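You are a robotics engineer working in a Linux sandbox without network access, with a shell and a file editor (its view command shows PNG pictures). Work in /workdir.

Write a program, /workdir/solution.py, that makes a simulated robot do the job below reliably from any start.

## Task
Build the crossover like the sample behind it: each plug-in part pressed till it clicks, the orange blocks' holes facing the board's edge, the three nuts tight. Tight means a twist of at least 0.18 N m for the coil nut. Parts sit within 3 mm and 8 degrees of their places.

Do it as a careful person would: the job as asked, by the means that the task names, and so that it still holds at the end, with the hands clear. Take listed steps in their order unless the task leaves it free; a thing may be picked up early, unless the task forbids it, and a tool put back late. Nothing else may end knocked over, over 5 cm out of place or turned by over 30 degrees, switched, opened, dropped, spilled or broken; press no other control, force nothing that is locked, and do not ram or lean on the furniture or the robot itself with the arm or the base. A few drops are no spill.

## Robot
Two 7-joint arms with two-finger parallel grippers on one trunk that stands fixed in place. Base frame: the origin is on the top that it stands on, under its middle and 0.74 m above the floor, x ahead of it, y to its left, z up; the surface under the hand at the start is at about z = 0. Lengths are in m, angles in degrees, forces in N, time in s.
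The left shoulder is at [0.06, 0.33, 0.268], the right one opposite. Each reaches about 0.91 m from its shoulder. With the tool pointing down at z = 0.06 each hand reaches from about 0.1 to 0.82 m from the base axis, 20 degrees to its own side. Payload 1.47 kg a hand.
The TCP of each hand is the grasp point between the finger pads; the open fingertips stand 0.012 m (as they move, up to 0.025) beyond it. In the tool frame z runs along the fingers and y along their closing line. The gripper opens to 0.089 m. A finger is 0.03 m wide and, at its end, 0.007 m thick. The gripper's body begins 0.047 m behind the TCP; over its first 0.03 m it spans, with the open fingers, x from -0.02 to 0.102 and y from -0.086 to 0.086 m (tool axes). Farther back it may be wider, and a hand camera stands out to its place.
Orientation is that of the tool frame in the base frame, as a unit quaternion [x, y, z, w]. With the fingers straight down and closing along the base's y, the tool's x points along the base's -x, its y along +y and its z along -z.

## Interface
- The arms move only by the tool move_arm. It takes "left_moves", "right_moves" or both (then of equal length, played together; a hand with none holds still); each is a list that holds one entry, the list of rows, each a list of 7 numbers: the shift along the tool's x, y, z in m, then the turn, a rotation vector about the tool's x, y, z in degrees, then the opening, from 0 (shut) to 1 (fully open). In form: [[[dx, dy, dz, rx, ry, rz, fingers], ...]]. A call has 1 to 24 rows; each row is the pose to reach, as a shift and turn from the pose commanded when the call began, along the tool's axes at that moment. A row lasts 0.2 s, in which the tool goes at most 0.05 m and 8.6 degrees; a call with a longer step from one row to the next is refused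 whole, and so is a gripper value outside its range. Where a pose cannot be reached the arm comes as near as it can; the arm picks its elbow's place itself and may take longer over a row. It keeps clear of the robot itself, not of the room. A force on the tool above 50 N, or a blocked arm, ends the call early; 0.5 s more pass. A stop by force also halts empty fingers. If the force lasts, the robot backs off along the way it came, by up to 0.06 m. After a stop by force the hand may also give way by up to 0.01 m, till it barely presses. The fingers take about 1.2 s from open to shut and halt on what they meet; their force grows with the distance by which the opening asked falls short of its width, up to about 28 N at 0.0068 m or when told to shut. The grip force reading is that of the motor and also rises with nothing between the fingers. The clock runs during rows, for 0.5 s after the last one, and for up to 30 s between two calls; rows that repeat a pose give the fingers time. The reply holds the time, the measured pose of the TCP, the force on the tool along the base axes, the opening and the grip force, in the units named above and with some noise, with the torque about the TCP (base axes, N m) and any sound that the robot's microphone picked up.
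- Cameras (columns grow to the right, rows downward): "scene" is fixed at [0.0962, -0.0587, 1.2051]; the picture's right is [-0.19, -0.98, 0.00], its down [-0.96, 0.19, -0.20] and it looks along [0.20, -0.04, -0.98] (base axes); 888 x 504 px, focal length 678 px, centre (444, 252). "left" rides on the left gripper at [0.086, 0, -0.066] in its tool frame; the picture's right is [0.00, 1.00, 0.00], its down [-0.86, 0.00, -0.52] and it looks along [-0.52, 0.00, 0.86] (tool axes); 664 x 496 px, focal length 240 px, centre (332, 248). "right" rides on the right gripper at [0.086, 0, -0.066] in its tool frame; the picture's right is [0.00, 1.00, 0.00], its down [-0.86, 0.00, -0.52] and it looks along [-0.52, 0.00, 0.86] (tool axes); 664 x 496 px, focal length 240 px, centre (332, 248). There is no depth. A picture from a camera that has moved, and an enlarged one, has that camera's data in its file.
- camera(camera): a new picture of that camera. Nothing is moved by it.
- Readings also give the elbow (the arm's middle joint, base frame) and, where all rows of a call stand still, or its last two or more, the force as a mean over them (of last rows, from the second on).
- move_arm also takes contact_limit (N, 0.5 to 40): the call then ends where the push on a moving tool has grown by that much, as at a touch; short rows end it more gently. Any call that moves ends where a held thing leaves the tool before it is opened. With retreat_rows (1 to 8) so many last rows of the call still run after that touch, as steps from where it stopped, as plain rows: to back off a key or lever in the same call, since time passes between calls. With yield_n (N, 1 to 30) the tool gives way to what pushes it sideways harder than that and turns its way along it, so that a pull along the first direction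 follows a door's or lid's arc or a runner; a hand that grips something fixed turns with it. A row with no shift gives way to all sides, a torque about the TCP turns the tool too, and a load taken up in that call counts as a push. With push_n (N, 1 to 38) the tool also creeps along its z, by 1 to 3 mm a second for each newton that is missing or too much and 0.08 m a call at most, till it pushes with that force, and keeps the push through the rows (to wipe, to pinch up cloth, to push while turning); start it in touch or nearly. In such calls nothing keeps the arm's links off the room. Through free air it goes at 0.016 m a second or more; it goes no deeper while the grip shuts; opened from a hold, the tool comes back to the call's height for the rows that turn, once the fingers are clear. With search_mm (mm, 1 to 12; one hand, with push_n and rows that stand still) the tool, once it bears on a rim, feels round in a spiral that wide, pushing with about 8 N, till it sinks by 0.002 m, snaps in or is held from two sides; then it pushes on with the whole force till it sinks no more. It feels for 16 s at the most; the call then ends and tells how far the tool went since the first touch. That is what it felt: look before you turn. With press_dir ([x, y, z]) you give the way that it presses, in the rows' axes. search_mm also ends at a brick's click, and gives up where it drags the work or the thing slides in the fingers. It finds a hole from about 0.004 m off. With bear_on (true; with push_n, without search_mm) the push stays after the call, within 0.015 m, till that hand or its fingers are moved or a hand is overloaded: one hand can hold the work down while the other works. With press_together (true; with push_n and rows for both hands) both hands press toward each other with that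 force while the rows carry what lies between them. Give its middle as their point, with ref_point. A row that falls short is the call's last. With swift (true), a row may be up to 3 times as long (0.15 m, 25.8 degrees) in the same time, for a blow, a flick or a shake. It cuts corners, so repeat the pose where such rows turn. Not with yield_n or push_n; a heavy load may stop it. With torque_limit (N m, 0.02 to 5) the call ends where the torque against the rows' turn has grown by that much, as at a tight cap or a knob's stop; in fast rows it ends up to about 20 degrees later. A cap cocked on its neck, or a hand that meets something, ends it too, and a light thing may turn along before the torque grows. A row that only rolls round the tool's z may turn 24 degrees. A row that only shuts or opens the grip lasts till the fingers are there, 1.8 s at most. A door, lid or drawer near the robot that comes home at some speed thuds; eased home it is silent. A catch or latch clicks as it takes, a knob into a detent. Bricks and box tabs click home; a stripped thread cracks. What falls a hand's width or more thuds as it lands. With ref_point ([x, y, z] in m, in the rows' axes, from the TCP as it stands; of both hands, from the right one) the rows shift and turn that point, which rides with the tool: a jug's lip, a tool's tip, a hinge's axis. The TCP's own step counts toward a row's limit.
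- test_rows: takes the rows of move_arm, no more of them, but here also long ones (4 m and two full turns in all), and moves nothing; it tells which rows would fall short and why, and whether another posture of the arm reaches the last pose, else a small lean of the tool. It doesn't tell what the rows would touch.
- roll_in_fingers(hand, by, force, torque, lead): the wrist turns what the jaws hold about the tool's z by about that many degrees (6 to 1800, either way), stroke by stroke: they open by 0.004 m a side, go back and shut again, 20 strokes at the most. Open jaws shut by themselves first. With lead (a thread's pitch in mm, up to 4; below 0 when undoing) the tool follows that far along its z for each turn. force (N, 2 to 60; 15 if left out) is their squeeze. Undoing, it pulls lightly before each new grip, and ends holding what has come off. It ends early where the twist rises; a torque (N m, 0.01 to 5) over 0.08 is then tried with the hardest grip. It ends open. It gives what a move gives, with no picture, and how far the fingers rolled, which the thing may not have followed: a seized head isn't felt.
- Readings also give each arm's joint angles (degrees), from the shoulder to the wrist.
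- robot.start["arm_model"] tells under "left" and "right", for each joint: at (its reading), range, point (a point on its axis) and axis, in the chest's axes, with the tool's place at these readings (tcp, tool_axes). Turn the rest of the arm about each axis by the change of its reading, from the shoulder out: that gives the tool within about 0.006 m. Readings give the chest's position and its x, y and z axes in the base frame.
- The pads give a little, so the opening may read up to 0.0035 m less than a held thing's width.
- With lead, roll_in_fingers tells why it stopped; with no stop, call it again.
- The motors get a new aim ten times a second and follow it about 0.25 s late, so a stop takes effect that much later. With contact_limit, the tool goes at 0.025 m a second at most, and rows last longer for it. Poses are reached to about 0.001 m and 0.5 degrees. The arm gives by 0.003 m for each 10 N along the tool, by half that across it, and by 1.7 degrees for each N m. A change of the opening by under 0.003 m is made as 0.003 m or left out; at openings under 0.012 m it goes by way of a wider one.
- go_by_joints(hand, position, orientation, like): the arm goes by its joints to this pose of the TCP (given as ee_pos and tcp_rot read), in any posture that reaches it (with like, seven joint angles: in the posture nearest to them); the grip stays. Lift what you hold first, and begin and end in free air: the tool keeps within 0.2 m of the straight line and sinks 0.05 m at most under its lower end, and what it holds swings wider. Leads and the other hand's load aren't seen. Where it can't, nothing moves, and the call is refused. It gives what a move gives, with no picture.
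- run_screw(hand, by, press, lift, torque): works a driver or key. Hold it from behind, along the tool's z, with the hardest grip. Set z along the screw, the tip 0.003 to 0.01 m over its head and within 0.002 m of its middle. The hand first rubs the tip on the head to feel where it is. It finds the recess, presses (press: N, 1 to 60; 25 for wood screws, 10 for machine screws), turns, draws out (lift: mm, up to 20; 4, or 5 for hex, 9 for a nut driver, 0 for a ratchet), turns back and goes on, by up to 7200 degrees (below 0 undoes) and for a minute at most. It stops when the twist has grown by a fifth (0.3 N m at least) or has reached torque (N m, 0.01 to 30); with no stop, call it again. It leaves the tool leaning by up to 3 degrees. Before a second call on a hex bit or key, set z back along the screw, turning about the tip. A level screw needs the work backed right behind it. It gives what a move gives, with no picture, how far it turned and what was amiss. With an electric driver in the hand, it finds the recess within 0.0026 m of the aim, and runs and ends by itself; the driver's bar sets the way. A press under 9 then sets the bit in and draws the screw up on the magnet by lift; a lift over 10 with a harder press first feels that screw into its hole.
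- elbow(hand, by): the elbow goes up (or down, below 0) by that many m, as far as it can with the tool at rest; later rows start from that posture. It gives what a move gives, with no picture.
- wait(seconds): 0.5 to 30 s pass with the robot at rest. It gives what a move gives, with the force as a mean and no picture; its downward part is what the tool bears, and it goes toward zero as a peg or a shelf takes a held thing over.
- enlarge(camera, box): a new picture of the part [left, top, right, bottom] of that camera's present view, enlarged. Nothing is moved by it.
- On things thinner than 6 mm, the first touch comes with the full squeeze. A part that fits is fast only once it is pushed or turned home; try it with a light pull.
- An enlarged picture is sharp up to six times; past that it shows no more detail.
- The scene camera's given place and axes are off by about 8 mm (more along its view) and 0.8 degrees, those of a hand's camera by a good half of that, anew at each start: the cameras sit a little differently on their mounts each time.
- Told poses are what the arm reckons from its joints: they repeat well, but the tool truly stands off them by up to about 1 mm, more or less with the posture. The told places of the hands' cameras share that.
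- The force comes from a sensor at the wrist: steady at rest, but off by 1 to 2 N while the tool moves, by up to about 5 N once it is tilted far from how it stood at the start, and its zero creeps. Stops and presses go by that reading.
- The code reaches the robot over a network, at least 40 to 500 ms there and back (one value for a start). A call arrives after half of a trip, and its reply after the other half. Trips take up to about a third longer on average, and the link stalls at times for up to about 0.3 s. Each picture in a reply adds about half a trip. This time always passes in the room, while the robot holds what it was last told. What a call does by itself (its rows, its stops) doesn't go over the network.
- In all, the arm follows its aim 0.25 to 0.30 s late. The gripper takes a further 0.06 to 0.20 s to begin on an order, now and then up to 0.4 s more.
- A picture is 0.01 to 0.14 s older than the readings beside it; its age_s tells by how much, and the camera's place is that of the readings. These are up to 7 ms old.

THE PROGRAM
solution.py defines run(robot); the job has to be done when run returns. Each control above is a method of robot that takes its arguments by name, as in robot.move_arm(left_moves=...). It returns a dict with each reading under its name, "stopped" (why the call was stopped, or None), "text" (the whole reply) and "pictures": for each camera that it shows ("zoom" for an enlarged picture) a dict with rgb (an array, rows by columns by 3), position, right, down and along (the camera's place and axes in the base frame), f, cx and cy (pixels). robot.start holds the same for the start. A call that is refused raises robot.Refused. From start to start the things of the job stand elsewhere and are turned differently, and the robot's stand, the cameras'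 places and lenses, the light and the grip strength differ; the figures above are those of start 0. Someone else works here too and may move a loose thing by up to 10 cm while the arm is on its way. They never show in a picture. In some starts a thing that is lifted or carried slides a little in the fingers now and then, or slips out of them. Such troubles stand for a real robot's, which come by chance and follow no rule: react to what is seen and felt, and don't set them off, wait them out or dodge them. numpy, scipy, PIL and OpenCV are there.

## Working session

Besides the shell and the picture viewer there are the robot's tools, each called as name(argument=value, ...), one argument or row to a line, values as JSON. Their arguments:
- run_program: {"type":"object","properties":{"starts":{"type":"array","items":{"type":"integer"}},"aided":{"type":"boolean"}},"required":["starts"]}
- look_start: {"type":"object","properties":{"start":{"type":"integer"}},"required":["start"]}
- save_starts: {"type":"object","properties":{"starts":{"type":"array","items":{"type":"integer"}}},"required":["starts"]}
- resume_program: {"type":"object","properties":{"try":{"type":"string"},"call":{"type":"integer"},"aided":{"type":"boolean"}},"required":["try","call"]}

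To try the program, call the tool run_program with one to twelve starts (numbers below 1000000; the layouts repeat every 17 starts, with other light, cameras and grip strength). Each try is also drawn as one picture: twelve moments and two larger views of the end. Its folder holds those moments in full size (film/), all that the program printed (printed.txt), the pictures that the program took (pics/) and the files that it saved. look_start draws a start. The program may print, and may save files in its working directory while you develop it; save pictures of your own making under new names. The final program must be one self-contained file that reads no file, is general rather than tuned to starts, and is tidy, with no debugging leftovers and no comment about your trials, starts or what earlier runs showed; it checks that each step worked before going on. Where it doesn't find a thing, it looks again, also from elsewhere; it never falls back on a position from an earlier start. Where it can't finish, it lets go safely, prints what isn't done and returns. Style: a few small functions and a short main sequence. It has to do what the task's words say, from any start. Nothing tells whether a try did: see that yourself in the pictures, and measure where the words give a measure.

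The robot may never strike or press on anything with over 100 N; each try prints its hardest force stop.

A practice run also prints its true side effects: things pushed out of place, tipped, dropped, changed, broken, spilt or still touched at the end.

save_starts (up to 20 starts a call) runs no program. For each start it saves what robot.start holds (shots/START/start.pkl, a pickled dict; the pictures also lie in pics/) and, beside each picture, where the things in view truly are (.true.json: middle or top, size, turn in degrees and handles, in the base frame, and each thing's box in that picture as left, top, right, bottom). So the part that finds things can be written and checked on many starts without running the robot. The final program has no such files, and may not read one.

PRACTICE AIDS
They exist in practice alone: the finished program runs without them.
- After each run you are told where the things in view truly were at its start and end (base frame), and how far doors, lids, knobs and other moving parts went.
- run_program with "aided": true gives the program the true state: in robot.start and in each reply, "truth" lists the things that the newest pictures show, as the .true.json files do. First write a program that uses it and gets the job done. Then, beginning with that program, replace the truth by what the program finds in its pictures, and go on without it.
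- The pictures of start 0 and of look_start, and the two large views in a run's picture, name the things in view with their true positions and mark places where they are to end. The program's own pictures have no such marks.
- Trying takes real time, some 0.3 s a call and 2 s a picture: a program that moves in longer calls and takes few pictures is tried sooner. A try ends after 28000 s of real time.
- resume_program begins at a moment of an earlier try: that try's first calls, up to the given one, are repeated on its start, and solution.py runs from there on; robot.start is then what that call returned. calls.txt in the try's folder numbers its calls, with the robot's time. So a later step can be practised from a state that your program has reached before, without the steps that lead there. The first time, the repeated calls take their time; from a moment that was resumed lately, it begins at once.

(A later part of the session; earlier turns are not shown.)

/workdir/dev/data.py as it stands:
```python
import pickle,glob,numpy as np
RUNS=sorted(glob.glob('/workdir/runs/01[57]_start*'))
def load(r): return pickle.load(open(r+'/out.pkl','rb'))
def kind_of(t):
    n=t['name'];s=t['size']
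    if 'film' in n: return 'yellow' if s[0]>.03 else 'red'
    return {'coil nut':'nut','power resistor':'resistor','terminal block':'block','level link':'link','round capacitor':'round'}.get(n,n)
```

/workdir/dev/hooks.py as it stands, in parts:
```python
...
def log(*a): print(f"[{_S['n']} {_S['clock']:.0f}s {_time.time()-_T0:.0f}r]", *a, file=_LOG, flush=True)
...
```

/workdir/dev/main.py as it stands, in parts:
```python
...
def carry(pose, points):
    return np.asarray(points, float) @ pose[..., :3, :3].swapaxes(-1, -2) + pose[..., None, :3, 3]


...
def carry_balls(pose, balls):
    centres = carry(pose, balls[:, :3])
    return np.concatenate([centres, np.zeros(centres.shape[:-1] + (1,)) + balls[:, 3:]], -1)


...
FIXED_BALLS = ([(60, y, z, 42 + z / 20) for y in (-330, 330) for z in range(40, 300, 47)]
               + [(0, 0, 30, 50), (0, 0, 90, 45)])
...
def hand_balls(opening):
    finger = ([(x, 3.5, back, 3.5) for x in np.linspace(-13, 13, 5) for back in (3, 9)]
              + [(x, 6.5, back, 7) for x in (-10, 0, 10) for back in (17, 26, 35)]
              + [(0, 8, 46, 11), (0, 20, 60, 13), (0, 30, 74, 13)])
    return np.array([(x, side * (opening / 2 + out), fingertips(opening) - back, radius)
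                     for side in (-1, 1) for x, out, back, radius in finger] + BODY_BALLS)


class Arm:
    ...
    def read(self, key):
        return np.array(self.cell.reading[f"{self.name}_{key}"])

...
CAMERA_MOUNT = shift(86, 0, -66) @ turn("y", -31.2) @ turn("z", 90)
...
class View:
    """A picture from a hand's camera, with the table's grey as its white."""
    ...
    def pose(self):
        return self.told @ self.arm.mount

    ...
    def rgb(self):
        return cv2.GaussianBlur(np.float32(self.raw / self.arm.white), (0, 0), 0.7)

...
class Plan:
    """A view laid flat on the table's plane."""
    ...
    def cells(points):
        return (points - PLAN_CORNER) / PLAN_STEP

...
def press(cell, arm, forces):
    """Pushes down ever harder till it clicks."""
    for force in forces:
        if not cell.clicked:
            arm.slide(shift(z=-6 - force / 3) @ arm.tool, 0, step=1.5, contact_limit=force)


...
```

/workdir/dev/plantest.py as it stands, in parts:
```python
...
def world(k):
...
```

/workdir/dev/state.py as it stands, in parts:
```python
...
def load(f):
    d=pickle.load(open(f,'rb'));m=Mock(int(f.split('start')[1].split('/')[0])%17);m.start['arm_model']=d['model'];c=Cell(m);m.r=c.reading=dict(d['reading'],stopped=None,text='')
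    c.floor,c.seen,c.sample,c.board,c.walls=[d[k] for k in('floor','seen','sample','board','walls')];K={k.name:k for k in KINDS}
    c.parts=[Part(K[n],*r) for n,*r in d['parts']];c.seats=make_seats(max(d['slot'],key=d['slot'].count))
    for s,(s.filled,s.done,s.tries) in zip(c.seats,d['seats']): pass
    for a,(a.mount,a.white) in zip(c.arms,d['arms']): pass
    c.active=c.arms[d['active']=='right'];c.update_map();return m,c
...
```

View /workdir/view/a.png

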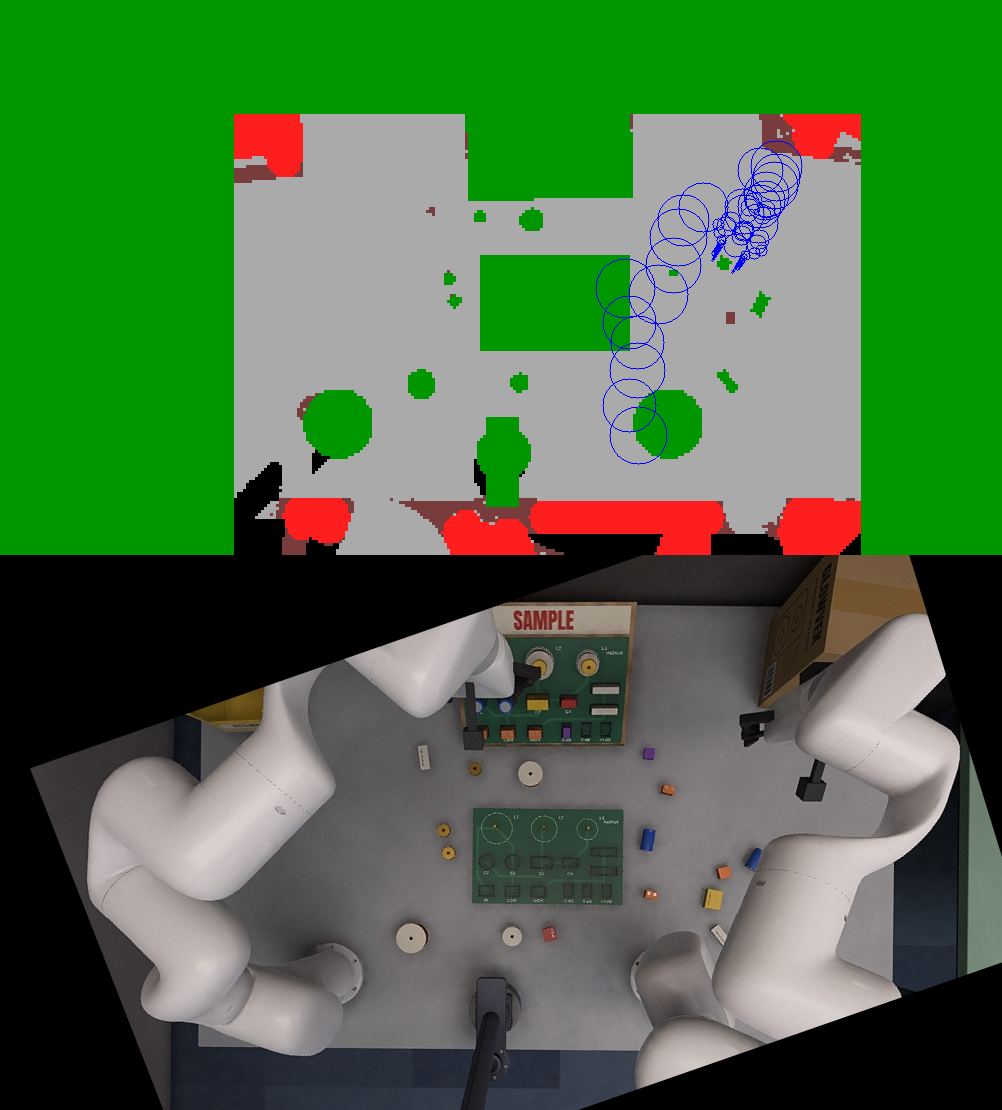

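```bash
cd /workdir; ls runs/024_start35/pics | wc -l; ls runs/024_start35/pics | head -12; cat runs/024_start35/pics/$(ls runs/024_start35/pics | grep json | sed -n 6p); cat dev/vis0.py dev/mock.py | cut -c1-220
```

```text
426
000_left.json
000_left.png
000_right.json
000_right.png
000_scene.json
000_scene.png
007_left.json
007_left.png
011_left.json
011_left.png
015_left.json
015_left.png
{"position": [0.2975, -0.1843, 0.2232], "right": [-1.0, 0.0034, -0.003], "down": [0.0021, 0.9316, 0.3634], "along": [0.004, 0.3634, -0.9316], "f": 239.7, "cx": 332.0, "cy": 248.0, "age_s": 0.015}import sys,time;sys.path.insert(0,'/workdir/dev')
from data import *
for f in 'a_geometry b_parts c_arm d_vision'.split(): exec(compile(open(f'/workdir/src/{f}.py').read(),f,'exec'))
np.set_printoptions(precision=2,suppress=True,linewidth=200)
class O: pass
def cellof(D):
    c=O();c.robot=O();c.robot.start=D['start'];c.reading=D['start'];c.arms=[Arm(c,n) for n in('left','right')]
    for a in c.arms: a.white=np.ones(3)*128
    return c
def views(D):
    c=cellof(D);V=[]
    for d in D['shots']:
        c.reading=d['reading'];arm=c.arms[d['hand']=='right'];v=View(arm,d['pic']);v.tag=d['tag'];v.zoom=View(arm,d['zoom']) if 'zoom' in d else None
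        if not hasattr(arm,'wb'):
            for _ in range(2):
                p=Plan(v);m=p.grey&(abs(np.arange(PLAN_SHAPE[1])*1.5-200-300)<200)&(abs(np.arange(PLAN_SHAPE[0])*1.5-1000)<350)[:,None]
                arm.white=arm.white*np.median(p.rgb[m],0)
            arm.wb=1
        V.append(v)
    T={}
    for d in D['shots']:
        tr=d['truth'];tr=tr['things'] if isinstance(tr,dict) else tr
        for t in tr or []: T[(t['name'],tuple(np.round(np.array(t['centre'])/.02)))]=t
    return V,list(T.values())
KN=dict(nut=NUT,yellow=YELLOW_FILM,red=RED_FILM,block=BLOCK,link=LINK,round=CAN,resistor=RESISTOR,**{k.name:k for k in COILS})
def calibrated(r):
    import os
    V,T=views(load(r));f=r+'/mount.pkl'
    arms=list({v.arm.name:v.arm for v in V}.values())
    if not os.path.exists(f):
        M={}
        for arm in arms:
            S=[(v,find_board(Plan(v))) for v in V if v.arm is arm and v.tag=='board'];B=calibrate(arm,S);M[arm.name]=arm.mount
            b=[t for t in T if 'board' in t['name']][0]
            print(r[-2:],arm.name,six_of(arm.mount),'board err',B[:2,3]-np.array(b['centre'][:2])*1e3,'scatter',np.round([norm(find_board(Plan(v))[:3,3]-B[:3,3]) for v,_ in S],1))
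        pickle.dump(M,open(f,'wb'))
    M=pickle.load(open(f,'rb'))
    for arm in arms: arm.mount=M[arm.name]
    return V,T
import pickle,json,numpy as np,sys
sys.path.insert(0,'/workdir/dev')
from kin import Kin
from scipy.spatial.transform import Rotation as Rot
def truth(s):
    T={}
    for c in ['scene','left','right']:
        for t in json.load(open(f'/workdir/shots/{s}/pics/000_{c}.true.json'))['things']: T[(t['name'],tuple(t['centre']))]=t
    return list(T.values())
class Mock:
    class Refused(Exception): pass
    def __init__(s,k):
        s.start=pickle.load(open(f'/workdir/shots/{k}/start.pkl','rb'));s.start['truth']=truth(k);s.r=dict(s.start,stopped=None,text='');s.n=0;s.deg=0
    def go_by_joints(s,hand,position,orientation,like):
        s.n+=1;s.deg+=abs(np.array(like)-s.r[hand+'_joint angles']).max()
        s.r=dict(s.r);s.r.update({hand+'_ee_pos':position,hand+'_tcp_rot':orientation,hand+'_joint angles':like});return s.r
    def camera(s,camera): return s.r
    def enlarge(s,camera,box): return {'pictures':{'zoom':None}}
```

```bash
cd /workdir; cat > dev/replay.py <<'EOF'
from state import *
import json
from PIL import Image
def pics(run,c,upto=10**9):
    for f in sorted(glob.glob(run+'/pics/*.json'),key=lambda f:int(f.split('/')[-1].split('_')[0])):
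        n,cam=f.split('/')[-1][:-5].split('_',1)
        if cam not in('left','right') or not 0<int(n)<=upto: continue
        j=json.load(open(f));j['rgb']=np.array(Image.open(f[:-4]+'png').convert('RGB'))
        v=View(c.arms[cam=='right'],j);v.n=int(n)
        tool=v.told@inv(CAMERA_MOUNT);v.balls=np.r_[carry_balls(tool,hand_balls(60)),FIXED_BALLS]
        yield v
EOF
cat > dev/t32.py <<'EOF'
from replay import *
run='runs/024_start35';m,c=load(run+'/s0488.pkl');ims=[]
l,t=Plan.cells(np.array([450,-750])).astype(int);r,b=Plan.cells(np.array([800,-400])).astype(int)
l2,t2=Plan.cells(np.array([590,-640])).astype(int);r2,b2=Plan.cells(np.array([650,-560])).astype(int)
for v in pics(run,c,488):
    p=Plan(v)
    if p.seen[t2:b2,l2:r2].mean()>.3:
        a=np.uint8(np.clip(p.rgb[t:b,l:r,::-1]*150,0,255));k=a.copy();k[p.table[t:b,l:r]]=(0,255,0);k[~p.seen[t:b,l:r]]=0
        ims.append(np.vstack([cv2.flip(cv2.transpose(x),-1) for x in(a,k)]));print(v.n,v.eye,p.table[t2:b2,l2:r2].mean().round(2))
cv2.imwrite('view/a.png',np.hstack(ims[:6]))
EOF
python dev/t32.py
```

```text
7 [223.3  -0.6 433.4] 0.04
27 [ 424.4 -178.1  370.7] 0.05
47 [223.    8.4 427.9] 0.03
70 [ 251.7 -449.2  365.3] 0.1
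74 [ 552.  -448.8  364.9] 0.06
```

View /workdir/view/a.png

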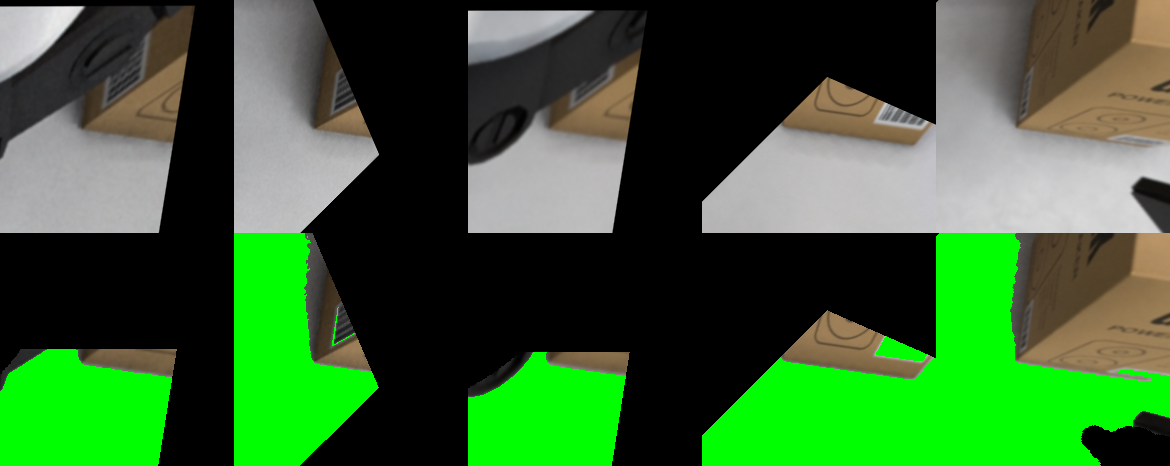

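```bash
cd /workdir; head -c 1800 runs/024_start28/log.txt; sed -n 25,40p runs/024_start28/calls.txt | cut -c1-260; grep -n -B3 -A12 'link does not click' runs/024_start19/log.txt | cut -c1-230 | head -60
```

```text
[18 25s 19r] calibrate left 4 [ 0.8  5.   1.8  0.1 -0.  -0. ] [ 260.2 -271.2    9.6] x-101.2 top[0. 0. 1.]
[27 43s 32r] TROUBLE found no free way for the arm
[1031 1262s 562r] REFUSED go_by_joints maximum recursion depth exceeded {'position': [0.3, -0.37, 0.19], 'like': [-35.17, 1.6, 62.91, 138.44, -35.67, 101.29, 42.92]}
[1031 1262s 562r] Traceback (most recent call last):
  File "solution.py", line 1485, in run
    try: _run(robot)
         ~~~~^^^^^^^
  File "solution.py", line 1398, in run
    survey(cell)
    ~~~~~~^^^^^^
  File "solution.py", line 1443, in g
    t = _time.process_time(); r = f(*a, **k); _S['dt'] = _time.process_time() - t
                                  ~^^^^^^^^^
  File "solution.py", line 973, in survey
    calibrate_on_board(cell, arm)
    ~~~~~~~~~~~~~~~~~~^^^^^^^^^^^
  File "solution.py", line 952, in calibrate_on_board
    if cell.look_at(cell.board[:3, 3], 230, [arm], (yaw - 20, yaw, yaw + 20), (10, 25, 0, 40)):
       ~~~~~~~~~~~~^^^^^^^^^^^^^^^^^^^^^^^^^^^^^^^^^^^^^^^^^^^^^^^^^^^^^^^^^^^^^^^^^^^^^^^^^^^
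  File "solution.py", line 915, in look_at
    arm.go(joints)
    ~~~~~~^^^^^^^^
  File "solution.py", line 427, in go
    self.travel(joints)
    ~~~~~~~~~~~^^^^^^^^
  File "solution.py", line 414, in travel
    self.swing(joints)
    ~~~~~~~~~~^^^^^^^^
  File "solution.py", line 408, in swing
    self.swing(goal)
    ~~~~~~~~~~^^^^^^
  File "solution.py", line 408, in swing
    self.swing(goal)
    ~~~~~~~~~~^^^^^^
  File "solution.py", line 408, in swing
    self.swing(goal)
    ~~~~~~~~~~^^^^^^
  [Previous line repeated 976 more times]
  File "solution.py", line 407, in swing
    self.swing((self.joints + goal) / 2)
    ~~~~~~~~~~^^^^^^^^^^^^^^^^^^^^^^^^^^
  File "solution.py", line 398, in swing
    reply = self.cell.call("go_by_joi25 41.5 s go_by_joints
26 42.6 s wait
27 42.8 s camera
28 48.2 s go_by_joints
29 49.3 s wait
30 49.4 s camera
31 51.0 s go_by_joints
32 52.2 s go_by_joints
33 53.3 s go_by_joints
34 54.6 s go_by_joints
35 55.7 s wait
36 55.9 s camera
37 58.8 s go_by_joints
38 60.0 s wait
39 60.1 s camera
40 62.9 s go_by_joints
147-[587 1028s 682r]    . move_arm right 22 [ 232.8 -240.6   42.9] F [0.0, -0.3, 0.5] w20.9 j7 -24 ['stopped in row 5 (right hand): touch']
148-[588 1031s 684r]    . move_arm right 33 [ 232.5 -240.2   41. ] F [0.3, 0.0, 1.5] w20.9 j7 -24 ['stops so far: 1, the hardest at 50 N', 'stopped in row 8 (right hand): the force on the tool passed its limit at 50 N (the reading
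149-[589 1032s 685r]    . move_arm right  [ 232.9 -241.1   95.1] F [0.6, 0.5, 0.0] w20.9 j7 -22 ['stops so far: 1, the hardest at 50 N']
150:[589 1032s 685r] TROUBLE the level link does not click
151-[590 1035s 687r]    . go_by_joints right  [ 369.6 -265.1  156.1] F [0.4, -0.1, -0.1] w20.9 j7 -26 ['stops so far: 1, the hardest at 50 N']
152-[591 1037s 689r]    . go_by_joints right  [ 341.7 -239.3   74.3] F [0.4, 0.1, 0.1] w20.9 j7 -31 ['stops so far: 1, the hardest at 50 N']
153-[592 1038s 690r]    . go_by_joints right  [ 360.9 -334.4  104.2] F [0.2, 0.4, -0.1] w20.9 j7 -32 ['stops so far: 1, the hardest at 50 N']
154-[593 1040s 691r]    . go_by_joints right  [ 391.8 -338.9   75.8] F [0.5, 0.6, -0.2] w20.9 j7 -40 ['stops so far: 1, the hardest at 50 N']
155-[594 1041s 692r]    . go_by_joints right  [ 418.3 -341.2   57.6] F [0.1, 0.4, -0.1] w20.9 j7 -55 ['stops so far: 1, the hardest at 50 N']
156-[595 1042s 693r]    . go_by_joints right  [ 416.  -408.9   71.4] F [0.3, 0.5, 0.2] w20.9 j7 -53 ['stops so far: 1, the hardest at 50 N']
157-[596 1043s 694r]    . go_by_joints right  [ 471.5 -370.6   86.1] F [0.3, 0.0, 0.2] w20.9 j7 -62 ['stops so far: 1, the hardest at 50 N']
158-[597 1045s 695r]    . go_by_joints right  [ 458.6 -387.3   57.4] F [0.6, 0.4, 0.0] w20.9 j7 -74 ['stops so far: 1, the hardest at 50 N']
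159-[598 1047s 697r]    . go_by_joints right  [ 338.1 -439.8   98.9] F [0.2, 0.2, 0.0] w20.9 j7 -119 ['stops so far: 1, the hardest at 50 N']
160-[599 1050s 699r]    . move_arm right 5 [ 339.3 -439.7   35.1] F [0.3, 0.2, 0.1] w20.9 j7 -120 ['stops so far: 1, the hardest at 50 N']
161-[600 1052s 700r]    . move_arm right  [ 339.2 -439.7   34.8] F [0.5, 0.1, 0.3] w36.7 j7 -120 ['stops so far: 1, the hardest at 50 N']
162-[601 1054s 701r]    . move_arm right  [ 339.1 -439.6   95.6] F [0.2, 0.4, 0.3] w36.7 j7 -119 ['stops so far: 1, the hardest at 50 N']
--
289-[745 1308s 884r]    . move_arm right 22 [ 232.7 -242.2   42.9] F [-0.2, -0.1, 1.1] w20.9 j7 76 ['stops so far: 1, the hardest at 50 N', 'stopped in row 5 (right hand): touch']
290-[746 1310s 886r]    . move_arm right 33 [ 232.7 -242.1   41. ] F [-0.4, -0.1, 1.6] w20.9 j7 76 ['stops so far: 2, the hardest at 50 N', 'stopped in row 8 (right hand): the force on the tool passed its limit at 50 N (the readin
291-[747 1312s 887r]    . move_arm right  [ 233.  -241.9   94.9] F [0.5, 0.2, 0.3] w20.9 j7 74 ['stops so far: 2, the hardest at 50 N']
292:[747 1312s 887r] TROUBLE the level link does not click
293-[748 1313s 888r]    . go_by_joints right  [ 310.1 -204.5  102.6] F [0.5, 0.2, 0.3] w20.9 j7 61 ['stops so far: 2, the hardest at 50 N']
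294-[749 1314s 889r]    . go_by_joints right  [ 388.9 -205.6  130.5] F [0.5, 0.0, 0.4] w20.9 j7 50 ['stops so far: 2, the hardest at 50 N']
295-[750 1316s 890r]    . go_by_joints right  [ 451.  -246.7  161.5] F [0.3, 0.2, 0.3] w20.9 j7 42 ['stops so far: 2, the hardest at 50 N']
296-[751 1317s 891r]    . go_by_joints right  [ 481.3 -314.1  181.6] F [0.3, -0.4, -0.3] w20.9 j7 28 ['stops so far: 2, the hardest at 50 N']
297-[752 1319s 891r]    . go_by_joints right  [ 477.7 -387.3  182.1] F [0.4, 0.5, 0.9] w20.9 j7 16 ['stops so far: 2, the hardest at 50 N']
298-[753 1320s 892r]    . go_by_joints right  [ 441.4 -442.7  161.1] F [0.6, 0.0, 0.4] w20.9 j7 4 ['stops so far: 2, the hardest at 50 N']
299-[754 1322s 893r]    . go_by_joints right  [ 339.7 -441.1   98.9] F [0.7, -0.1, 0.5] w20.9 j7 -21 ['stops so far: 2, the hardest at 50 N']
300-[755 1325s 895r]    . move_arm right 5 [ 339.3 -439.3   35. ] F [0.7, 0.2, 0.4] w20.9 j7 -21 ['stops so far: 2, the hardest at 50 N']
301-[756 1327s 896r]    . move_arm right  [ 339.3 -439.5   34.9] F [0.6, 0.1, 0.4] w36.7 j7 -21 ['stops so far: 2, the hardest at 50 N']
302-[757 1328s 897r]    . move_arm right  [ 339.7 -440.1   95.6] F [0.7, -0.2, 0.8] w36.7 j7 -20 ['stops so far: 2, the hardest at 50 N']
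303-[757 1328s 897r] == fill terminal block [-70. -70.] try 1
304-[758 1330s 898r]    . go_by_joints right  [ 261.8 -486.8  112.8] F [0.5, -0.2, 0.5] w36.7 j7 -1 ['stops so far: 2, the hardest at 50 N']
--
467-[941 1642s 1098r]    . move_arm right 22 [ 232.5 -242.5   45. ] F [0.6, -0.9, 1.4] w20.9 j7 76 ['stops so far: 2, the hardest at 50 N', 'stopped in row 5 (right hand): touch']
468-[942 1644s 1100r]    . move_arm right 33 [ 232.6 -242.4   41.1] F [-0.2, -1.0, 1.8] w20.9 j7 76 ['stops so far: 2, the hardest at 50 N', 'stopped in row 10 (right hand): touch']
469-[943 1646s 1101r]    . move_arm right  [ 232.1 -242.5   95.1] F [0.7, -0.9, 0.0] w20.9 j7 74 ['stops so far: 2, the hardest at 50 N']
470:[943 1646s 1101r] TROUBLE the level link does not click
471-[944 1647s 1102r]    . go_by_joints right  [ 305.3 -203.6   98.6] F [0.6, -0.6, 0.4] w20.9 j7 61 ['stops so far: 2, the hardest at 50 N']
472-[945 1648s 1103r]    . go_by_joints right  [ 384.1 -193.1  119.7] F [0.5, -0.6, 0.4] w20.9 j7 49 ['stops so far: 2, the hardest at 50 N']
473-[946 1650s 1104r]    . go_by_joints right  [ 455.8 -214.4  150.9] F [0.4, -0.5, 0.7] w20.9 j7 39 ['stops so far: 2, the hardest at 50 N']
474-[947 1651s 1105r]    . go_by_joints right  [ 508.5 -259.2  183.3] F [0.3, -0.5, 0.8] w20.9 j7 25 ['stops so far: 2, the hardest at 50 N']
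475-[948 1653s 1106r]    . go_by_joints right  [ 492.1 -373.8  163.9] F [0.8, -0.7, 0.6] w20.9 j7 15 ['stops so far: 2, the hardest at 50 N']
476-[949 1655s 1108r]    . go_by_joints right  [ 381.1 -440.5   98.1] F [0.4, -1.0, 0.5] w20.9 j7 -35 ['stops so far: 2, the hardest at 50 N']
477-[950 1658s 1110r]    . move_arm right 5 [ 380.6 -440.9   35.3] F [0.7, -0.6, 0.4] w20.9 j7 -21 ['stops so far: 2, the hardest at 50 N']
478-[951 1660s 1111r]    . move_arm right  [ 380.4 -440.9   35.2] F [1.1, -0.4, 0.5] w36.7 j7 -21 ['stops so far: 2, the hardest at 50 N']
479-[952 1661s 1112r]    . move_arm right  [ 381.1 -440.6   95.1] F [0.8, -0.4, 0.5] w36.7 j7 -36 ['stops so far: 2, the hardest at 50 N']
480-[952 1661s 1112r] == fill medium coil [-8. 55.] try 0
481-[953 1665s 1113r]    . go_by_joints right  [280.5  67.7 118.7] F [1.0, -0.3, 0.4] w36.7 j7 -42 ['stops so far: 2, the hardest at 50 N']
482-[957 1668s 1116r]   likely [7.9]
```

```bash
cd /workdir; cat > dev/press.py <<'EOF'
import sys,re,glob
# heights of the pressing steps for each plug-in part
for f in sorted(glob.glob(f'/workdir/runs/{sys.argv[1]}*/log.txt')):
    L=open(f).read().split('\n');print(f[14:-8])
    for i,l in enumerate(L):
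        if '== fill' in l: name=l.split('fill ')[1].split(' [')[0][:9]
        if 'entered' in l and 'coil' not in name:
            z=lambda l: float(re.search(r'\[([^\]]*)\] F',l).group(1).split()[-1])
            z0=z(L[i-1]);e=float(l.split('entered')[1].strip(' []').split()[-1]);o=[]
            for k in L[i+1:i+4]:
                m=re.search(r'move_arm \w+ (\d+) \[',k)
                if m: o.append(f"{m.group(1)}N:{z(k)-z0+e:.1f}{'*' if 'snap' in k else ''}{'!' if 'passed its' in k else ''}")
            if len(sys.argv)<3 or sys.argv[2] in name: print('  ',name,'e %.1f'%e,'SNAP' if 'snap' in L[i-1] else '',*o)
EOF
python dev/press.py 024
```

```text
024_start19
   power res e 3.6  33N:-7.2*
   terminal  e 0.8  22N:-0.3*
   round cap e 1.6  22N:-0.0*Traceback (most recent call last):
  File "/workdir/dev/press.py", line 9, in <module>
    z0=z(L[i-1]);e=float(l.split('entered')[1].strip(' []').split()[-1]);o=[]
  File "/workdir/dev/press.py", line 8, in <lambda>
    z=lambda l: float(re.search(r'\[([^\]]*)\] F',l).group(1).split()[-1])
                      ^^^^^^^^^^^^^^^^^^^^^^^^^^^^^^^^^^^^
AttributeError: 'NoneType' object has no attribute 'group'
```

```bash
cd /workdir; python - <<'EOF'
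s=open('dev/press.py').read()
s=s.replace("z0=z(L[i-1])","z0=z([k for k in L[i-4:i] if '] F' in k][-1])")
open('dev/press.py','w').write(s)
EOF
python dev/press.py 024; grep -n -B6 -A4 -m1 'entered' runs/024_start19/log.txt | cut -c1-250
```

```text
024_start19
   power res e 3.6  33N:-7.2*
   terminal  e 0.8  22N:-0.3*
   round cap e 1.6  22N:-0.0*
11-[112 187s 115r] plan 0.2s left FIT tilt 0 w 48/64 to [ 310.  -311.9] q [-56.  51.   4.  63.  -4.  66. 126.] [-68.  53.  -1.  58.   1.  69. 111.]
12-[120 200s 123r]   held [-0.4  0.1 22.2] d [-0.4  0.1 -0. ] yaw -0.3 score 0.87 w 48.1 [('power res', array([ 0.4, -0.1,  0.6]), 92.0, 0)]
13-[125 206s 128r]   seat [ 309.9 -311.4   18.9] x89.6 top[0. 0. 1.] score 0.75
14-[127 208s 130r]   held [-0.4  0.4 25.8] d [-0.   0.3  3.6] yaw -0.1 score 0.70 w 48.1 [('power res', array([-0.7, -0.7,  1.6]), 90.0, 1)]
15-[130 212s 133r]   seat [ 309.7 -311.4   19.1] x89.6 top[0. 0. 1.] score 0.71
16-[132 216s 136r]    . move_arm left 8 [ 309.6 -312.2   49.1] F [0.5, -0.2, -0.4] w48.1 j7 -110 ['stopped in row 7 (left hand): touch']
17:[132 216s 136r]   entered [0.5 0.  3.6]
18-[134 222s 141r]    . move_arm left 33 [ 310.8 -312.1   38.3] F [-4.7, 18.1, 28.2] w48.1 j7 -110 ['heard: snap']
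19-[136 226s 144r]   FITTED power resistor True
20-[136 226s 144r] == fill terminal block [-122.  -70.] try 0
21-[143 237s 152r]   likely [9.8 7.8 7.8 5.8]Traceback (most recent call last):
  File "/workdir/dev/press.py", line 9, in <module>
    z0=z([k for k in L[i-4:i] if '] F' in k][-1]);e=float(l.split('entered')[1].strip(' []').split()[-1]);o=[]
         ~~~~~~~~~~~~~~~~~~~~~~~~~~~~~~~~~~~^^^^
IndexError: list index out of range
```

```bash
cd /workdir; python - <<'EOF'
s=open('dev/press.py').read()
s=s.replace("z0=z([k for k in L[i-4:i] if '] F' in k][-1])","z0=z([k for k in L[:i] if '] F' in k][-1])")
s=s.replace("print('  ',name,'e %.1f'%e,'SNAP' if 'snap' in L[i-1] else '',*o)","print(' ',name[:5],'e %.1f'%e,'SNAP' if 'snap' in L[i-1] else '',*o,end=';')")
open('dev/press.py','w').write(s)
EOF
python dev/press.py 024; echo; grep -B7 -A3 'entered' runs/024_start19/log.txt | grep -A10 'w 20.9\|w 12.9' | cut -c1-200 | grep -v go_by | head -70
```

```text
024_start19
  power e 3.6  33N:-7.2*;  termi e 0.8  22N:-0.3*;  round e 1.6  22N:-0.0*;  power e 1.1  22N:0.5*;  round e 1.3  22N:-0.1*;  red f e 1.8  22N:0.9*;  level e -0.2  22N:-0.3 33N:-2.2!;  yello e -0.0 SNAP;  level e -0.1  22N:-0.1 33N:-2.0!;  termi e 1.4  22N:0.5*;  termi e 1.3  22N:0.2*;  level e 0.7  22N:0.7 33N:-3.2;  mediu e 0.1 ;  small e 0.3 ;  large e -0.4 ;  level e 1.5  22N:0.3*;024_start23
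  yello e 1.1  22N:-0.3*;  round e 1.8  22N:0.5*;  termi e 1.7  22N:0.6*;  power e 1.6  22N:-0.5*;  termi e 2.0  22N:0.8*;  termi e 2.3  22N:0.8*;  level e 1.0  22N:-0.3*;  red f e 1.2  22N:0.2*;  round e 1.1  22N:-0.3*;  power e 1.1  22N:0.8 33N:-4.2;  small e -0.1 ;  mediu e -0.0 ;  large e 0.4 ;024_start28
024_start35
  termi e 0.5  22N:-0.5*;  red f e 1.8  22N:0.6*;  round e 1.1  22N:-0.0*;  power e 1.7  22N:2.1 33N:0.4*;  termi e 1.9  22N:0.8*;  yello e 1.9  22N:0.2*;  level e -0.3  22N:-0.3 33N:-0.4;  round e 1.3  22N:0.1*;  level e 0.1  22N:0.1 33N:-0.1;  power e 1.7  22N:0.2*;  level e 1.8  22N:0.7*;  termi e 1.6  22N:0.4*;  small e -0.4 ;  mediu e 0.3 ;  large e -0.7 ;
[564 977s 636r]   held [ 0.6 -0.7 23.3] d [ 0.6 -0.7  0. ] yaw 0.0 score 0.67 w 20.9 [('level lin', array([ 0.2, -1. ,  0.6]), 45.0, 90)]
[577 997s 652r]   seat [ 232.  -241.3   20. ] x-0.1 top[0. 0. 1.] score 0.81
[579 999s 654r]   held [ 0.6 -0.1 23.4] d [-0.   0.6  0.1] yaw 0.6 score 0.69 w 20.9 []
[582 1004s 659r]   seat [ 231.9 -241.5   19.9] x-0.1 top[0. 0. 1.] score 0.78
[584 1007s 661r]    . move_arm right 8 [ 233.1 -240.8   49.4] F [0.2, 0.1, 0.9] w20.9 j7 -27 ['stopped in row 4 (right hand): touch']
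[585 1025s 678r]    . move_arm right SEARCH [ 232.7 -240.6   43. ] F [0.3, -0.2, 0.6] w20.9 j7 -28 ['the right tool went since the first touch: [-0.0005, 0.0002, -0.0061]', 'stopped in row 3 (right ha
[586 1027s 680r]    . move_arm right 8 [ 232.8 -240.6   43. ] F [0.3, -0.2, 0.8] w20.9 j7 -27 ['stopped in row 2 (right hand): touch']
[586 1027s 680r]   entered [ 0.1  0.  -0.2]
[587 1028s 682r]    . move_arm right 22 [ 232.8 -240.6   42.9] F [0.0, -0.3, 0.5] w20.9 j7 -24 ['stopped in row 5 (right hand): touch']
[588 1031s 684r]    . move_arm right 33 [ 232.5 -240.2   41. ] F [0.3, 0.0, 1.5] w20.9 j7 -24 ['stops so far: 1, the hardest at 50 N', 'stopped in row 8 (right hand): the force on the tool passed its 
[589 1032s 685r]    . move_arm right  [ 232.9 -241.1   95.1] F [0.6, 0.5, 0.0] w20.9 j7 -22 ['stops so far: 1, the hardest at 50 N']
--
[665 1160s 777r]   held [-0.3 -1.4 18.1] d [-0.   0.1 -0.2] yaw -0.3 score 0.68 w 18.0 [('film capa', array([-1.4, -0.2,  0.8]), -90.0, 0)]
--
[739 1297s 876r]   held [ 0.1 -0.6 23.4] d [ 0.  -0.2  0.1] yaw -0.2 score 0.74 w 20.9 [('level lin', array([0.3, 0.4, 0.5]), 90.0, 180)]
[740 1301s 878r]    . move_arm right 8 [ 232.5 -242.2   54.9] F [0.7, 0.1, 0.5] w20.9 j7 76 ['stops so far: 1, the hardest at 50 N']
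[742 1302s 880r]   seat [ 231.4 -241.9   19.9] x180.0 top[0. 0. 1.] score 0.78
[743 1304s 881r]    . move_arm right  [ 231.9 -242.7   52.4] F [0.6, 0.0, 0.2] w20.9 j7 76 ['stops so far: 1, the hardest at 50 N']
[744 1306s 882r]    . move_arm right 8 [ 232.7 -242.2   42.9] F [-0.3, -0.2, 1.2] w20.9 j7 76 ['stops so far: 1, the hardest at 50 N', 'stopped in row 7 (right hand): touch']
[744 1306s 882r]   entered [ 0.4  0.2 -0.1]
[745 1308s 884r]    . move_arm right 22 [ 232.7 -242.2   42.9] F [-0.2, -0.1, 1.1] w20.9 j7 76 ['stops so far: 1, the hardest at 50 N', 'stopped in row 5 (right hand): touch']
[746 1310s 886r]    . move_arm right 33 [ 232.7 -242.1   41. ] F [-0.4, -0.1, 1.6] w20.9 j7 76 ['stops so far: 2, the hardest at 50 N', 'stopped in row 8 (right hand): the force on the tool passed its
[747 1312s 887r]    . move_arm right  [ 233.  -241.9   94.9] F [0.5, 0.2, 0.3] w20.9 j7 74 ['stops so far: 2, the hardest at 50 N']
--
[815 1432s 963r]   held [ 0.2 -0.3 22.9] d [-0.   0.6  0.1] yaw 2.9 score 0.76 w 16.0 [('terminal ', array([-0.5,  0.2, -0.5]), -90.0, 1)]
--
[933 1626s 1085r]   held [ 1.3 -0.7 24.8] d [-0.  -0.7  1.5] yaw -0.4 score 0.75 w 20.9 [('level lin', array([ 1. , -0.9, -0.5]), -90.0, 90)]
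[934 1629s 1087r]    . move_arm right 8 [ 232.7 -243.5   56.7] F [0.7, -0.5, 0.1] w20.9 j7 75 ['stops so far: 2, the hardest at 50 N']
[936 1630s 1089r]   seat [ 231.3 -242.    19.5] x0.1 top[0. 0. 1.] score 0.80
[937 1632s 1089r]    . move_arm right  [ 232.9 -243.6   53.9] F [0.7, -0.5, 0.3] w20.9 j7 76 ['stops so far: 2, the hardest at 50 N']
[938 1634s 1091r]    . move_arm right 8 [ 232.3 -244.1   50.9] F [0.8, -0.7, 1.7] w20.9 j7 76 ['stops so far: 2, the hardest at 50 N', 'stopped in row 4 (right hand): touch']
[939 1638s 1095r]    . move_arm right SEARCH [ 232.1 -242.5   45.1] F [0.4, -0.9, 1.9] w20.9 j7 76 ['the right tool went since the first touch: [-0.0003, 0.0018, -0.006]', 'stops so far: 2, the hardes
[940 1640s 1097r]    . move_arm right 8 [ 232.5 -242.5   45. ] F [0.7, -0.8, 1.0] w20.9 j7 76 ['stops so far: 2, the hardest at 50 N', 'stopped in row 2 (right hand): touch']
[940 1640s 1097r]   entered [0.4 0.1 0.7]
[941 1642s 1098r]    . move_arm right 22 [ 232.5 -242.5   45. ] F [0.6, -0.9, 1.4] w20.9 j7 76 ['stops so far: 2, the hardest at 50 N', 'stopped in row 5 (right hand): touch']
[942 1644s 1100r]    . move_arm right 33 [ 232.6 -242.4   41.1] F [-0.2, -1.0, 1.8] w20.9 j7 76 ['stops so far: 2, the hardest at 50 N', 'stopped in row 10 (right hand): touch']
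[943 1646s 1101r]    . move_arm right  [ 232.1 -242.5   95.1] F [0.7, -0.9, 0.0] w20.9 j7 74 ['stops so far: 2, the hardest at 50 N']
--
[1091 1873s 1252r]   held [ 0.4 -0.7 23.2] d [ 0.  0. -0.] yaw 0.0 score 0.73 w 20.9 []
[1092 1876s 1254r]    . move_arm right 8 [ 231.7 -240.8   55. ] F [1.1, -0.6, 0.6] w20.9 j7 -97 ['stops so far: 2, the hardest at 50 N']
[1094 1878s 1256r]   seat [ 232.  -241.7   19.6] x0.0 top[0. 0. 1.] score 0.78
[1095 1879s 1257r]    . move_arm right  [ 231.8 -240.4   51.9] F [1.0, -0.8, 0.6] w20.9 j7 -97 ['stops so far: 2, the hardest at 50 N']
[1096 1882s 1259r]    . move_arm right 8 [ 232.2 -240.9   44.4] F [0.9, -0.7, 1.1] w20.9 j7 -100 ['stops so far: 2, the hardest at 50 N', 'stopped in row 7 (right hand): touch']
[1096 1882s 1259r]   entered [ 0.5 -0.2  1.5]
[1097 1883s 1262r]    . move_arm right 22 [ 232.3 -241.    43.2] F [-0.1, -1.5, 2.5] w20.9 j7 -99 ['heard: snap', 'stops so far: 2, the hardest at 50 N', 'stopped in row 5 (right hand): touch']
[1098 1885s 1263r]    . move_arm right  [ 231.6 -240.    43.2] F [1.1, -0.7, 0.5] w28.1 j7 -99 ['stops so far: 2, the hardest at 50 N']
[1099 1886s 1263r]    . move_arm right  [ 231.4 -240.4   95.3] F [0.8, -0.5, 0.6] w28.1 j7 -102 ['stops so far: 2, the hardest at 50 N']
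--
```

```bash
cd /workdir; grep -A14 'entered' runs/024_start23/log.txt | grep -B12 'FITTED power' | tail -13 | cut -c1-220; grep -B12 -A3 'found no way' runs/024_start19/log.txt | cut -c1-220; grep -B8 -A4 'no free way' runs/024_start23/log.txt | cut -c1-220
```

```text
[617 1024s 702r]   likely [10.7  8.7]
[617 1024s 702r] inspected [ 362.5 -279.6    6. ] x59.0 top[ 0.9 -0.5  0. ] flips 1 [('power res', array([-0.5, -0.4, -0. ]), 59.0, 90)]
[617 1024s 703r] plan 0.5s right FLIP tilt 60 w 48/64 to [ 360. -280.] q [ -53.   42.   50.  113.   -0.   92. -144.] [ 25.   3.  -1. 137. -18.  66. -24.]
[640 1063s 729r] == fill power resistor [112. -28.] try 1
[645 1068s 735r]   likely [10.7  9.6]
[645 1068s 735r] inspected [ 360.6 -279.2    9.5] x-31.6 top[0. 0. 1.] flips 0 [('power res', array([-0.6, -0.8,  0.5]), -32.0, 0)]
[645 1068s 735r] plan 0.3s left FIT tilt 0 w 48/64 to [146.9 -85.4] q [-63.  50.  -2.  64.   2.  66.  57.] [-44.   3. -34. 136.   2.  41.   0.]
--
[666 1101s 759r]   entered [ 0.4 -0.5  1.1]
[667 1103s 761r]    . move_arm left 22 [147.2 -84.6  43.9] F [0.1, -0.6, 0.6] w48.0 j7 7 ['stopped in row 7 (left hand): touch']
[668 1107s 764r]    . move_arm left 33 [147.6 -85.5  38.9] F [0.5, -1.3, 0.3] w48.0 j7 8 ['stopped in row 12 (left hand): touch']
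[669 1108s 765r]    . move_arm left  [147.3 -84.3  39.1] F [0.2, -0.5, 0.0] w54.8 j7 8 ['heard: snap']
[675 1118s 770r]   FITTED power resistor True
[316 545s 350r]   held [ 0.2  0.1 22.2] d [0.2 0.1 0. ] yaw -0.1 score 0.86 w 48.1 [('power res', array([ 0.2, -0.4,  0.3]), -34.0, 0)]
[320 551s 355r]   seat [ 272.1 -311.6   19.2] x89.7 top[0. 0. 1.] score 0.75
[322 553s 357r]   held [ 0.2  0.2 22.3] d [0.  0.2 0.1] yaw 0.0 score 0.54 w 48.1 [('power res', array([-0.4, -0.4, -0.2]), 90.0, 0)]
[325 558s 361r]   seat [ 272.2 -311.4   19.3] x89.7 top[0. 0. 1.] score 0.62
[327 562s 364r]   entered [-0.1 -0.3  1.1]
[328 564s 366r]    . move_arm left 22 [ 271.  -311.7   42. ] F [-0.1, -1.2, -2.3] w48.1 j7 71 ['heard: snap', 'stopped in row 9 (left hand): touch']
[330 567s 367r]   FITTED power resistor True
[330 567s 367r] == fill terminal block [-70. -70.] try 0
[335 575s 372r] TROUBLE the terminal block is no longer there
[335 575s 372r] == fill terminal block [-18. -70.] try 0
[340 582s 378r]   likely [9.9 7.9 7.9 5.9]
[340 582s 378r] inspected [ 242.9 -470.2    8. ] x-143.9 top[-0.6  0.8  0. ] flips 1 [('terminal ', array([0.1, 0.2, 0. ]), -144.0, 90)]
[340 582s 378r] TROUBLE found no way to bring the terminal block to its place
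[340 582s 378r] == fill round capacitor [-70. -12.] try 0
[345 589s 383r]   likely [9.5 8.5]
[345 589s 383r] inspected [ 103.6 -506.2   12.5] x-140.8 top[-0.6  0.8 -0. ] flips 1 [('round cap', array([0.4, 0.2, 0.5]), -50.0, 90)]
--
[877 1532s 1029r]    . go_by_joints right  [ 440.2 -440.7   93.8] F [0.2, -0.3, 0.6] w13.1 j7 30 ['stops so far: 2, the hardest at 50 N']
[878 1535s 1031r]    . move_arm right 5 [ 440.1 -439.5   28.9] F [0.5, -0.4, 0.3] w13.1 j7 18 ['stops so far: 2, the hardest at 50 N']
[879 1537s 1032r]    . move_arm right  [ 440.1 -439.4   28.7] F [0.5, -0.2, 0.6] w28.8 j7 18 ['stops so far: 2, the hardest at 50 N']
[880 1538s 1033r]    . move_arm right  [ 440.2 -438.8   94.8] F [0.3, -0.3, 0.4] w28.8 j7 30 ['stops so far: 2, the hardest at 50 N']
[880 1538s 1033r] == fill level link [ 42. -68.] try 2
[881 1540s 1034r]    . go_by_joints right  [ 458.  -440.5  115.2] F [0.4, -0.4, 0.2] w28.8 j7 -15 ['stops so far: 2, the hardest at 50 N']
[885 1544s 1037r]   likely [9.7]
[885 1544s 1037r] inspected [ 440.6 -440.1   10.5] x135.4 top[-0.7  0.7  0. ] flips 1 [('level lin', array([-0.6,  0.1,  0.5]), 45.0, 180)]
[885 1544s 1037r] plan 0.2s left FLIP tilt 60 w 13/29 to [ 380. -440.] q [-71.  66.  16.  57.  76.  10. -99.] [ -65.   67.    1.   44.  -19.   43. -144.]
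[886 1547s 1039r]    . go_by_joints right  [ 374.2 -330.   556.9] F [0.5, 0.0, 0.6] w28.8 j7 0 ['stops so far: 2, the hardest at 50 N']
[887 1549s 1040r]    . move_arm left  [373.8 329.4 556.4] F [-0.4, -0.1, 0.3] w28.8 j7 0 ['stops so far: 2, the hardest at 50 N']
[888 1551s 1041r]    . go_by_joints left  [539.9 327.6 572.8] F [-0.2, 0.1, 0.3] w28.8 j7 33 ['stops so far: 2, the hardest at 50 N']
[888 1551s 1041r] REFUSED go_by_joints it found no way there; nothing moved {'position': [0.63, 0.03, 0.59], 'like': [42.22, 15.5, -4.07, 58.92, -37.55, 69.41, 59.2]}
[889 1552s 1042r]    . go_by_joints left  [613.  202.9 579.9] F [0.2, -0.2, -0.3] w28.8 j7 47 ['stops so far: 2, the hardest at 50 N']
[890 1554s 1043r]    . go_by_joints left  [630.9  31.6 591.5] F [0.0, 0.1, 0.2] w28.8 j7 60 ['stops so far: 2, the hardest at 50 N']
[891 1556s 1043r]    . go_by_joints left  [ 644.2 -136.5  488.9] F [-0.1, -0.2, 1.0] w28.8 j7 70 ['stops so far: 2, the hardest at 50 N']
[892 1558s 1044r]    . go_by_joints left  [ 568.5 -311.1  352.1] F [-0.5, 0.5, 0.6] w28.8 j7 81 ['stops so far: 2, the hardest at 50 N']
[893 1560s 1045r]    . go_by_joints left  [ 659.9 -227.4  347.6] F [0.1, 0.0, 0.7] w28.8 j7 81 ['stops so far: 2, the hardest at 50 N']
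[894 1562s 1046r]    . go_by_joints left  [ 427.4 -426.8   93.6] F [0.1, 0.0, 0.1] w28.8 j7 99 ['stops so far: 2, the hardest at 50 N']
[897 1567s 1048r]    . move_arm left 6 [ 424.7 -425.5   27.8] F [0.2, 0.1, 0.6] w28.8 j7 106 ['stops so far: 2, the hardest at 50 N']
[898 1569s 1049r]    . move_arm left  [ 425.6 -424.7   28. ] F [0.0, -0.2, 0.5] w12.8 j7 106 ['stops so far: 2, the hardest at 50 N']
[899 1571s 1051r]    . move_arm left  [ 426.2 -425.2   95. ] F [0.1, 0.0, 0.5] w12.8 j7 98 ['stops so far: 2, the hardest at 50 N']
[900 1573s 1052r]    . go_by_joints left  [ 450.  -424.6  114.1] F [-0.2, 0.1, 0.3] w12.8 j7 109 ['stops so far: 2, the hardest at 50 N']
[901 1575s 1053r]    . go_by_joints left  [ 456.1 -414.9  108.4] F [-0.4, -0.1, 0.2] w12.8 j7 121 ['stops so far: 2, the hardest at 50 N']
[901 1575s 1053r] REFUSED go_by_joints it found no way there; nothing moved {'position': [0.38, -0.42, 0.1], 'like': [64.78, 67.34, -0.6, 43.99, 18.98, 42.6, 144.0]}
[902 1576s 1054r]    . go_by_joints left  [ 431.  -410.9   94.8] F [0.1, 0.1, -0.2] w12.8 j7 133 ['stops so far: 2, the hardest at 50 N']
[903 1578s 1055r]    . go_by_joints left  [ 381.  -422.5   97.5] F [-0.1, -0.1, -0.1] w12.8 j7 144 ['stops so far: 2, the hardest at 50 N']
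[904 1582s 1058r]    . move_arm left 5 [ 379.2 -422.6   31. ] F [-0.7, -0.4, 1.6] w12.8 j7 142 ['stops so far: 2, the hardest at 50 N']
[664 1097s 756r]   seat [147.  -86.   19.4] x10.2 top[0. 0. 1.] score 0.56
[666 1101s 759r]    . move_arm left 8 [147.3 -84.4  44.2] F [0.3, -0.1, 1.1] w48.0 j7 6 ['stopped in row 6 (left hand): touch']
[666 1101s 759r]   entered [ 0.4 -0.5  1.1]
[667 1103s 761r]    . move_arm left 22 [147.2 -84.6  43.9] F [0.1, -0.6, 0.6] w48.0 j7 7 ['stopped in row 7 (left hand): touch']
[668 1107s 764r]    . move_arm left 33 [147.6 -85.5  38.9] F [0.5, -1.3, 0.3] w48.0 j7 8 ['stopped in row 12 (left hand): touch']
[669 1108s 765r]    . move_arm left  [147.3 -84.3  39.1] F [0.2, -0.5, 0.0] w54.8 j7 8 ['heard: snap']
[675 1118s 770r]   FITTED power resistor True
[675 1118s 770r] == fill small coil [78. 55.] try 0
[675 1118s 773r] TROUBLE found no free way for the arm
[682 1129s 780r]   likely [8.8]
[682 1129s 780r] inspected [ 77.9 204.6  11. ] x-180.0 top[0. 0. 1.] flips 0 [('small coi', array([-0.9,  1.4,  0. ]), 13.0, 0)]
[682 1129s 784r] plan 3.6s left SHIFT tilt 30 w 38/54 to [220.  80.] q [-32. -50. -59. 165. -30.  82.  36.] [-71.  -8.  -4. 151.  30.  58.  39.]
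[693 1155s 798r]    . move_arm left 5 [215.6  75.5  32.7] F [0.5, -0.4, 0.5] w38.0 j7 -30 ['stopped in row 3 (left hand): touch']
```

```bash
cd /workdir; cat > dev/t33.py <<'EOF'
from plantest import *
ims=[]
for k in (12,14,0,13):
    m,c=world(k);S=3;a=np.full((600,600,3),255,np.uint8)
    P=lambda p:np.int32(np.c_[300-(np.atleast_2d(p)[:,1]+260)*S,400-(np.atleast_2d(p)[:,0]-60)*S])
    cv2.circle(a,tuple(P(np.array([60,-330]))[0]),63*S,(0,0,0),1);cv2.circle(a,tuple(P(np.array([60,-330]))[0]),70*S,(150,150,150),1)
    cv2.polylines(a,[P(carry(c.board,[(x*150,y*95,0) for x,y in((1,1),(1,-1),(-1,-1),(-1,1))]))],1,(0,150,0))
    for p in c.parts:
        cv2.polylines(a,[cv2.convexHull(P(carry(p.pose,p.kind.corners)))],1,(0,0,255))
        d=norm(p.pose[:2,3]-[60,-330])
        if d<125: print(k,p.kind.name,p.pose[:3,3],'d',d.round(),'top',p.pose[:3,2].round(1).tolist(),'min',norm(carry(p.pose,p.kind.corners)[:,:2]-[60,-330],axis=1).min().round())
        cv2.line(a,*map(tuple,P(carry(p.pose,[[0,0,0],[0,0,15]]))),(255,0,0))
    ims.append(cv2.resize(a,None,fx=.6,fy=.6,interpolation=cv2.INTER_AREA))
cv2.imwrite('view/a.png',np.hstack(ims))
EOF
python dev/t33.py; python - <<'EOF'
import cv2,numpy as np
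ims=[]
for k in (12,14):
    a=cv2.imread(f'/workdir/shots/{k}/pics/000_scene.png');ims.append(cv2.resize(a[280:504,440:760],None,fx=2.2,fy=2.2))
b=cv2.imread('/workdir/view/a.png');c=np.hstack(ims);c=cv2.resize(c,(b.shape[1],int(c.shape[0]*b.shape[1]/c.shape[1])))
cv2.imwrite('/workdir/view/a.png',np.vstack([b,c]))
EOF
```

```text
12 red film capacitor [  62. -248.    7.] d 82.0 top [-0.5, -0.9, 0.0] min 65.0
14 power resistor [  77. -259.    6.] d 73.0 top [0.1, -1.0, 0.0] min 59.0
0 power resistor [ 153. -379.    6.] d 105.0 top [-0.5, -0.9, 0.0] min 81.0
0 terminal block [ 107. -243.   11.] d 99.0 top [0.0, 0.0, 1.0] min 85.0
13 round capacitor [  93. -435.   13.] d 110.0 top [-0.1, 1.0, 0.0] min 87.0
```

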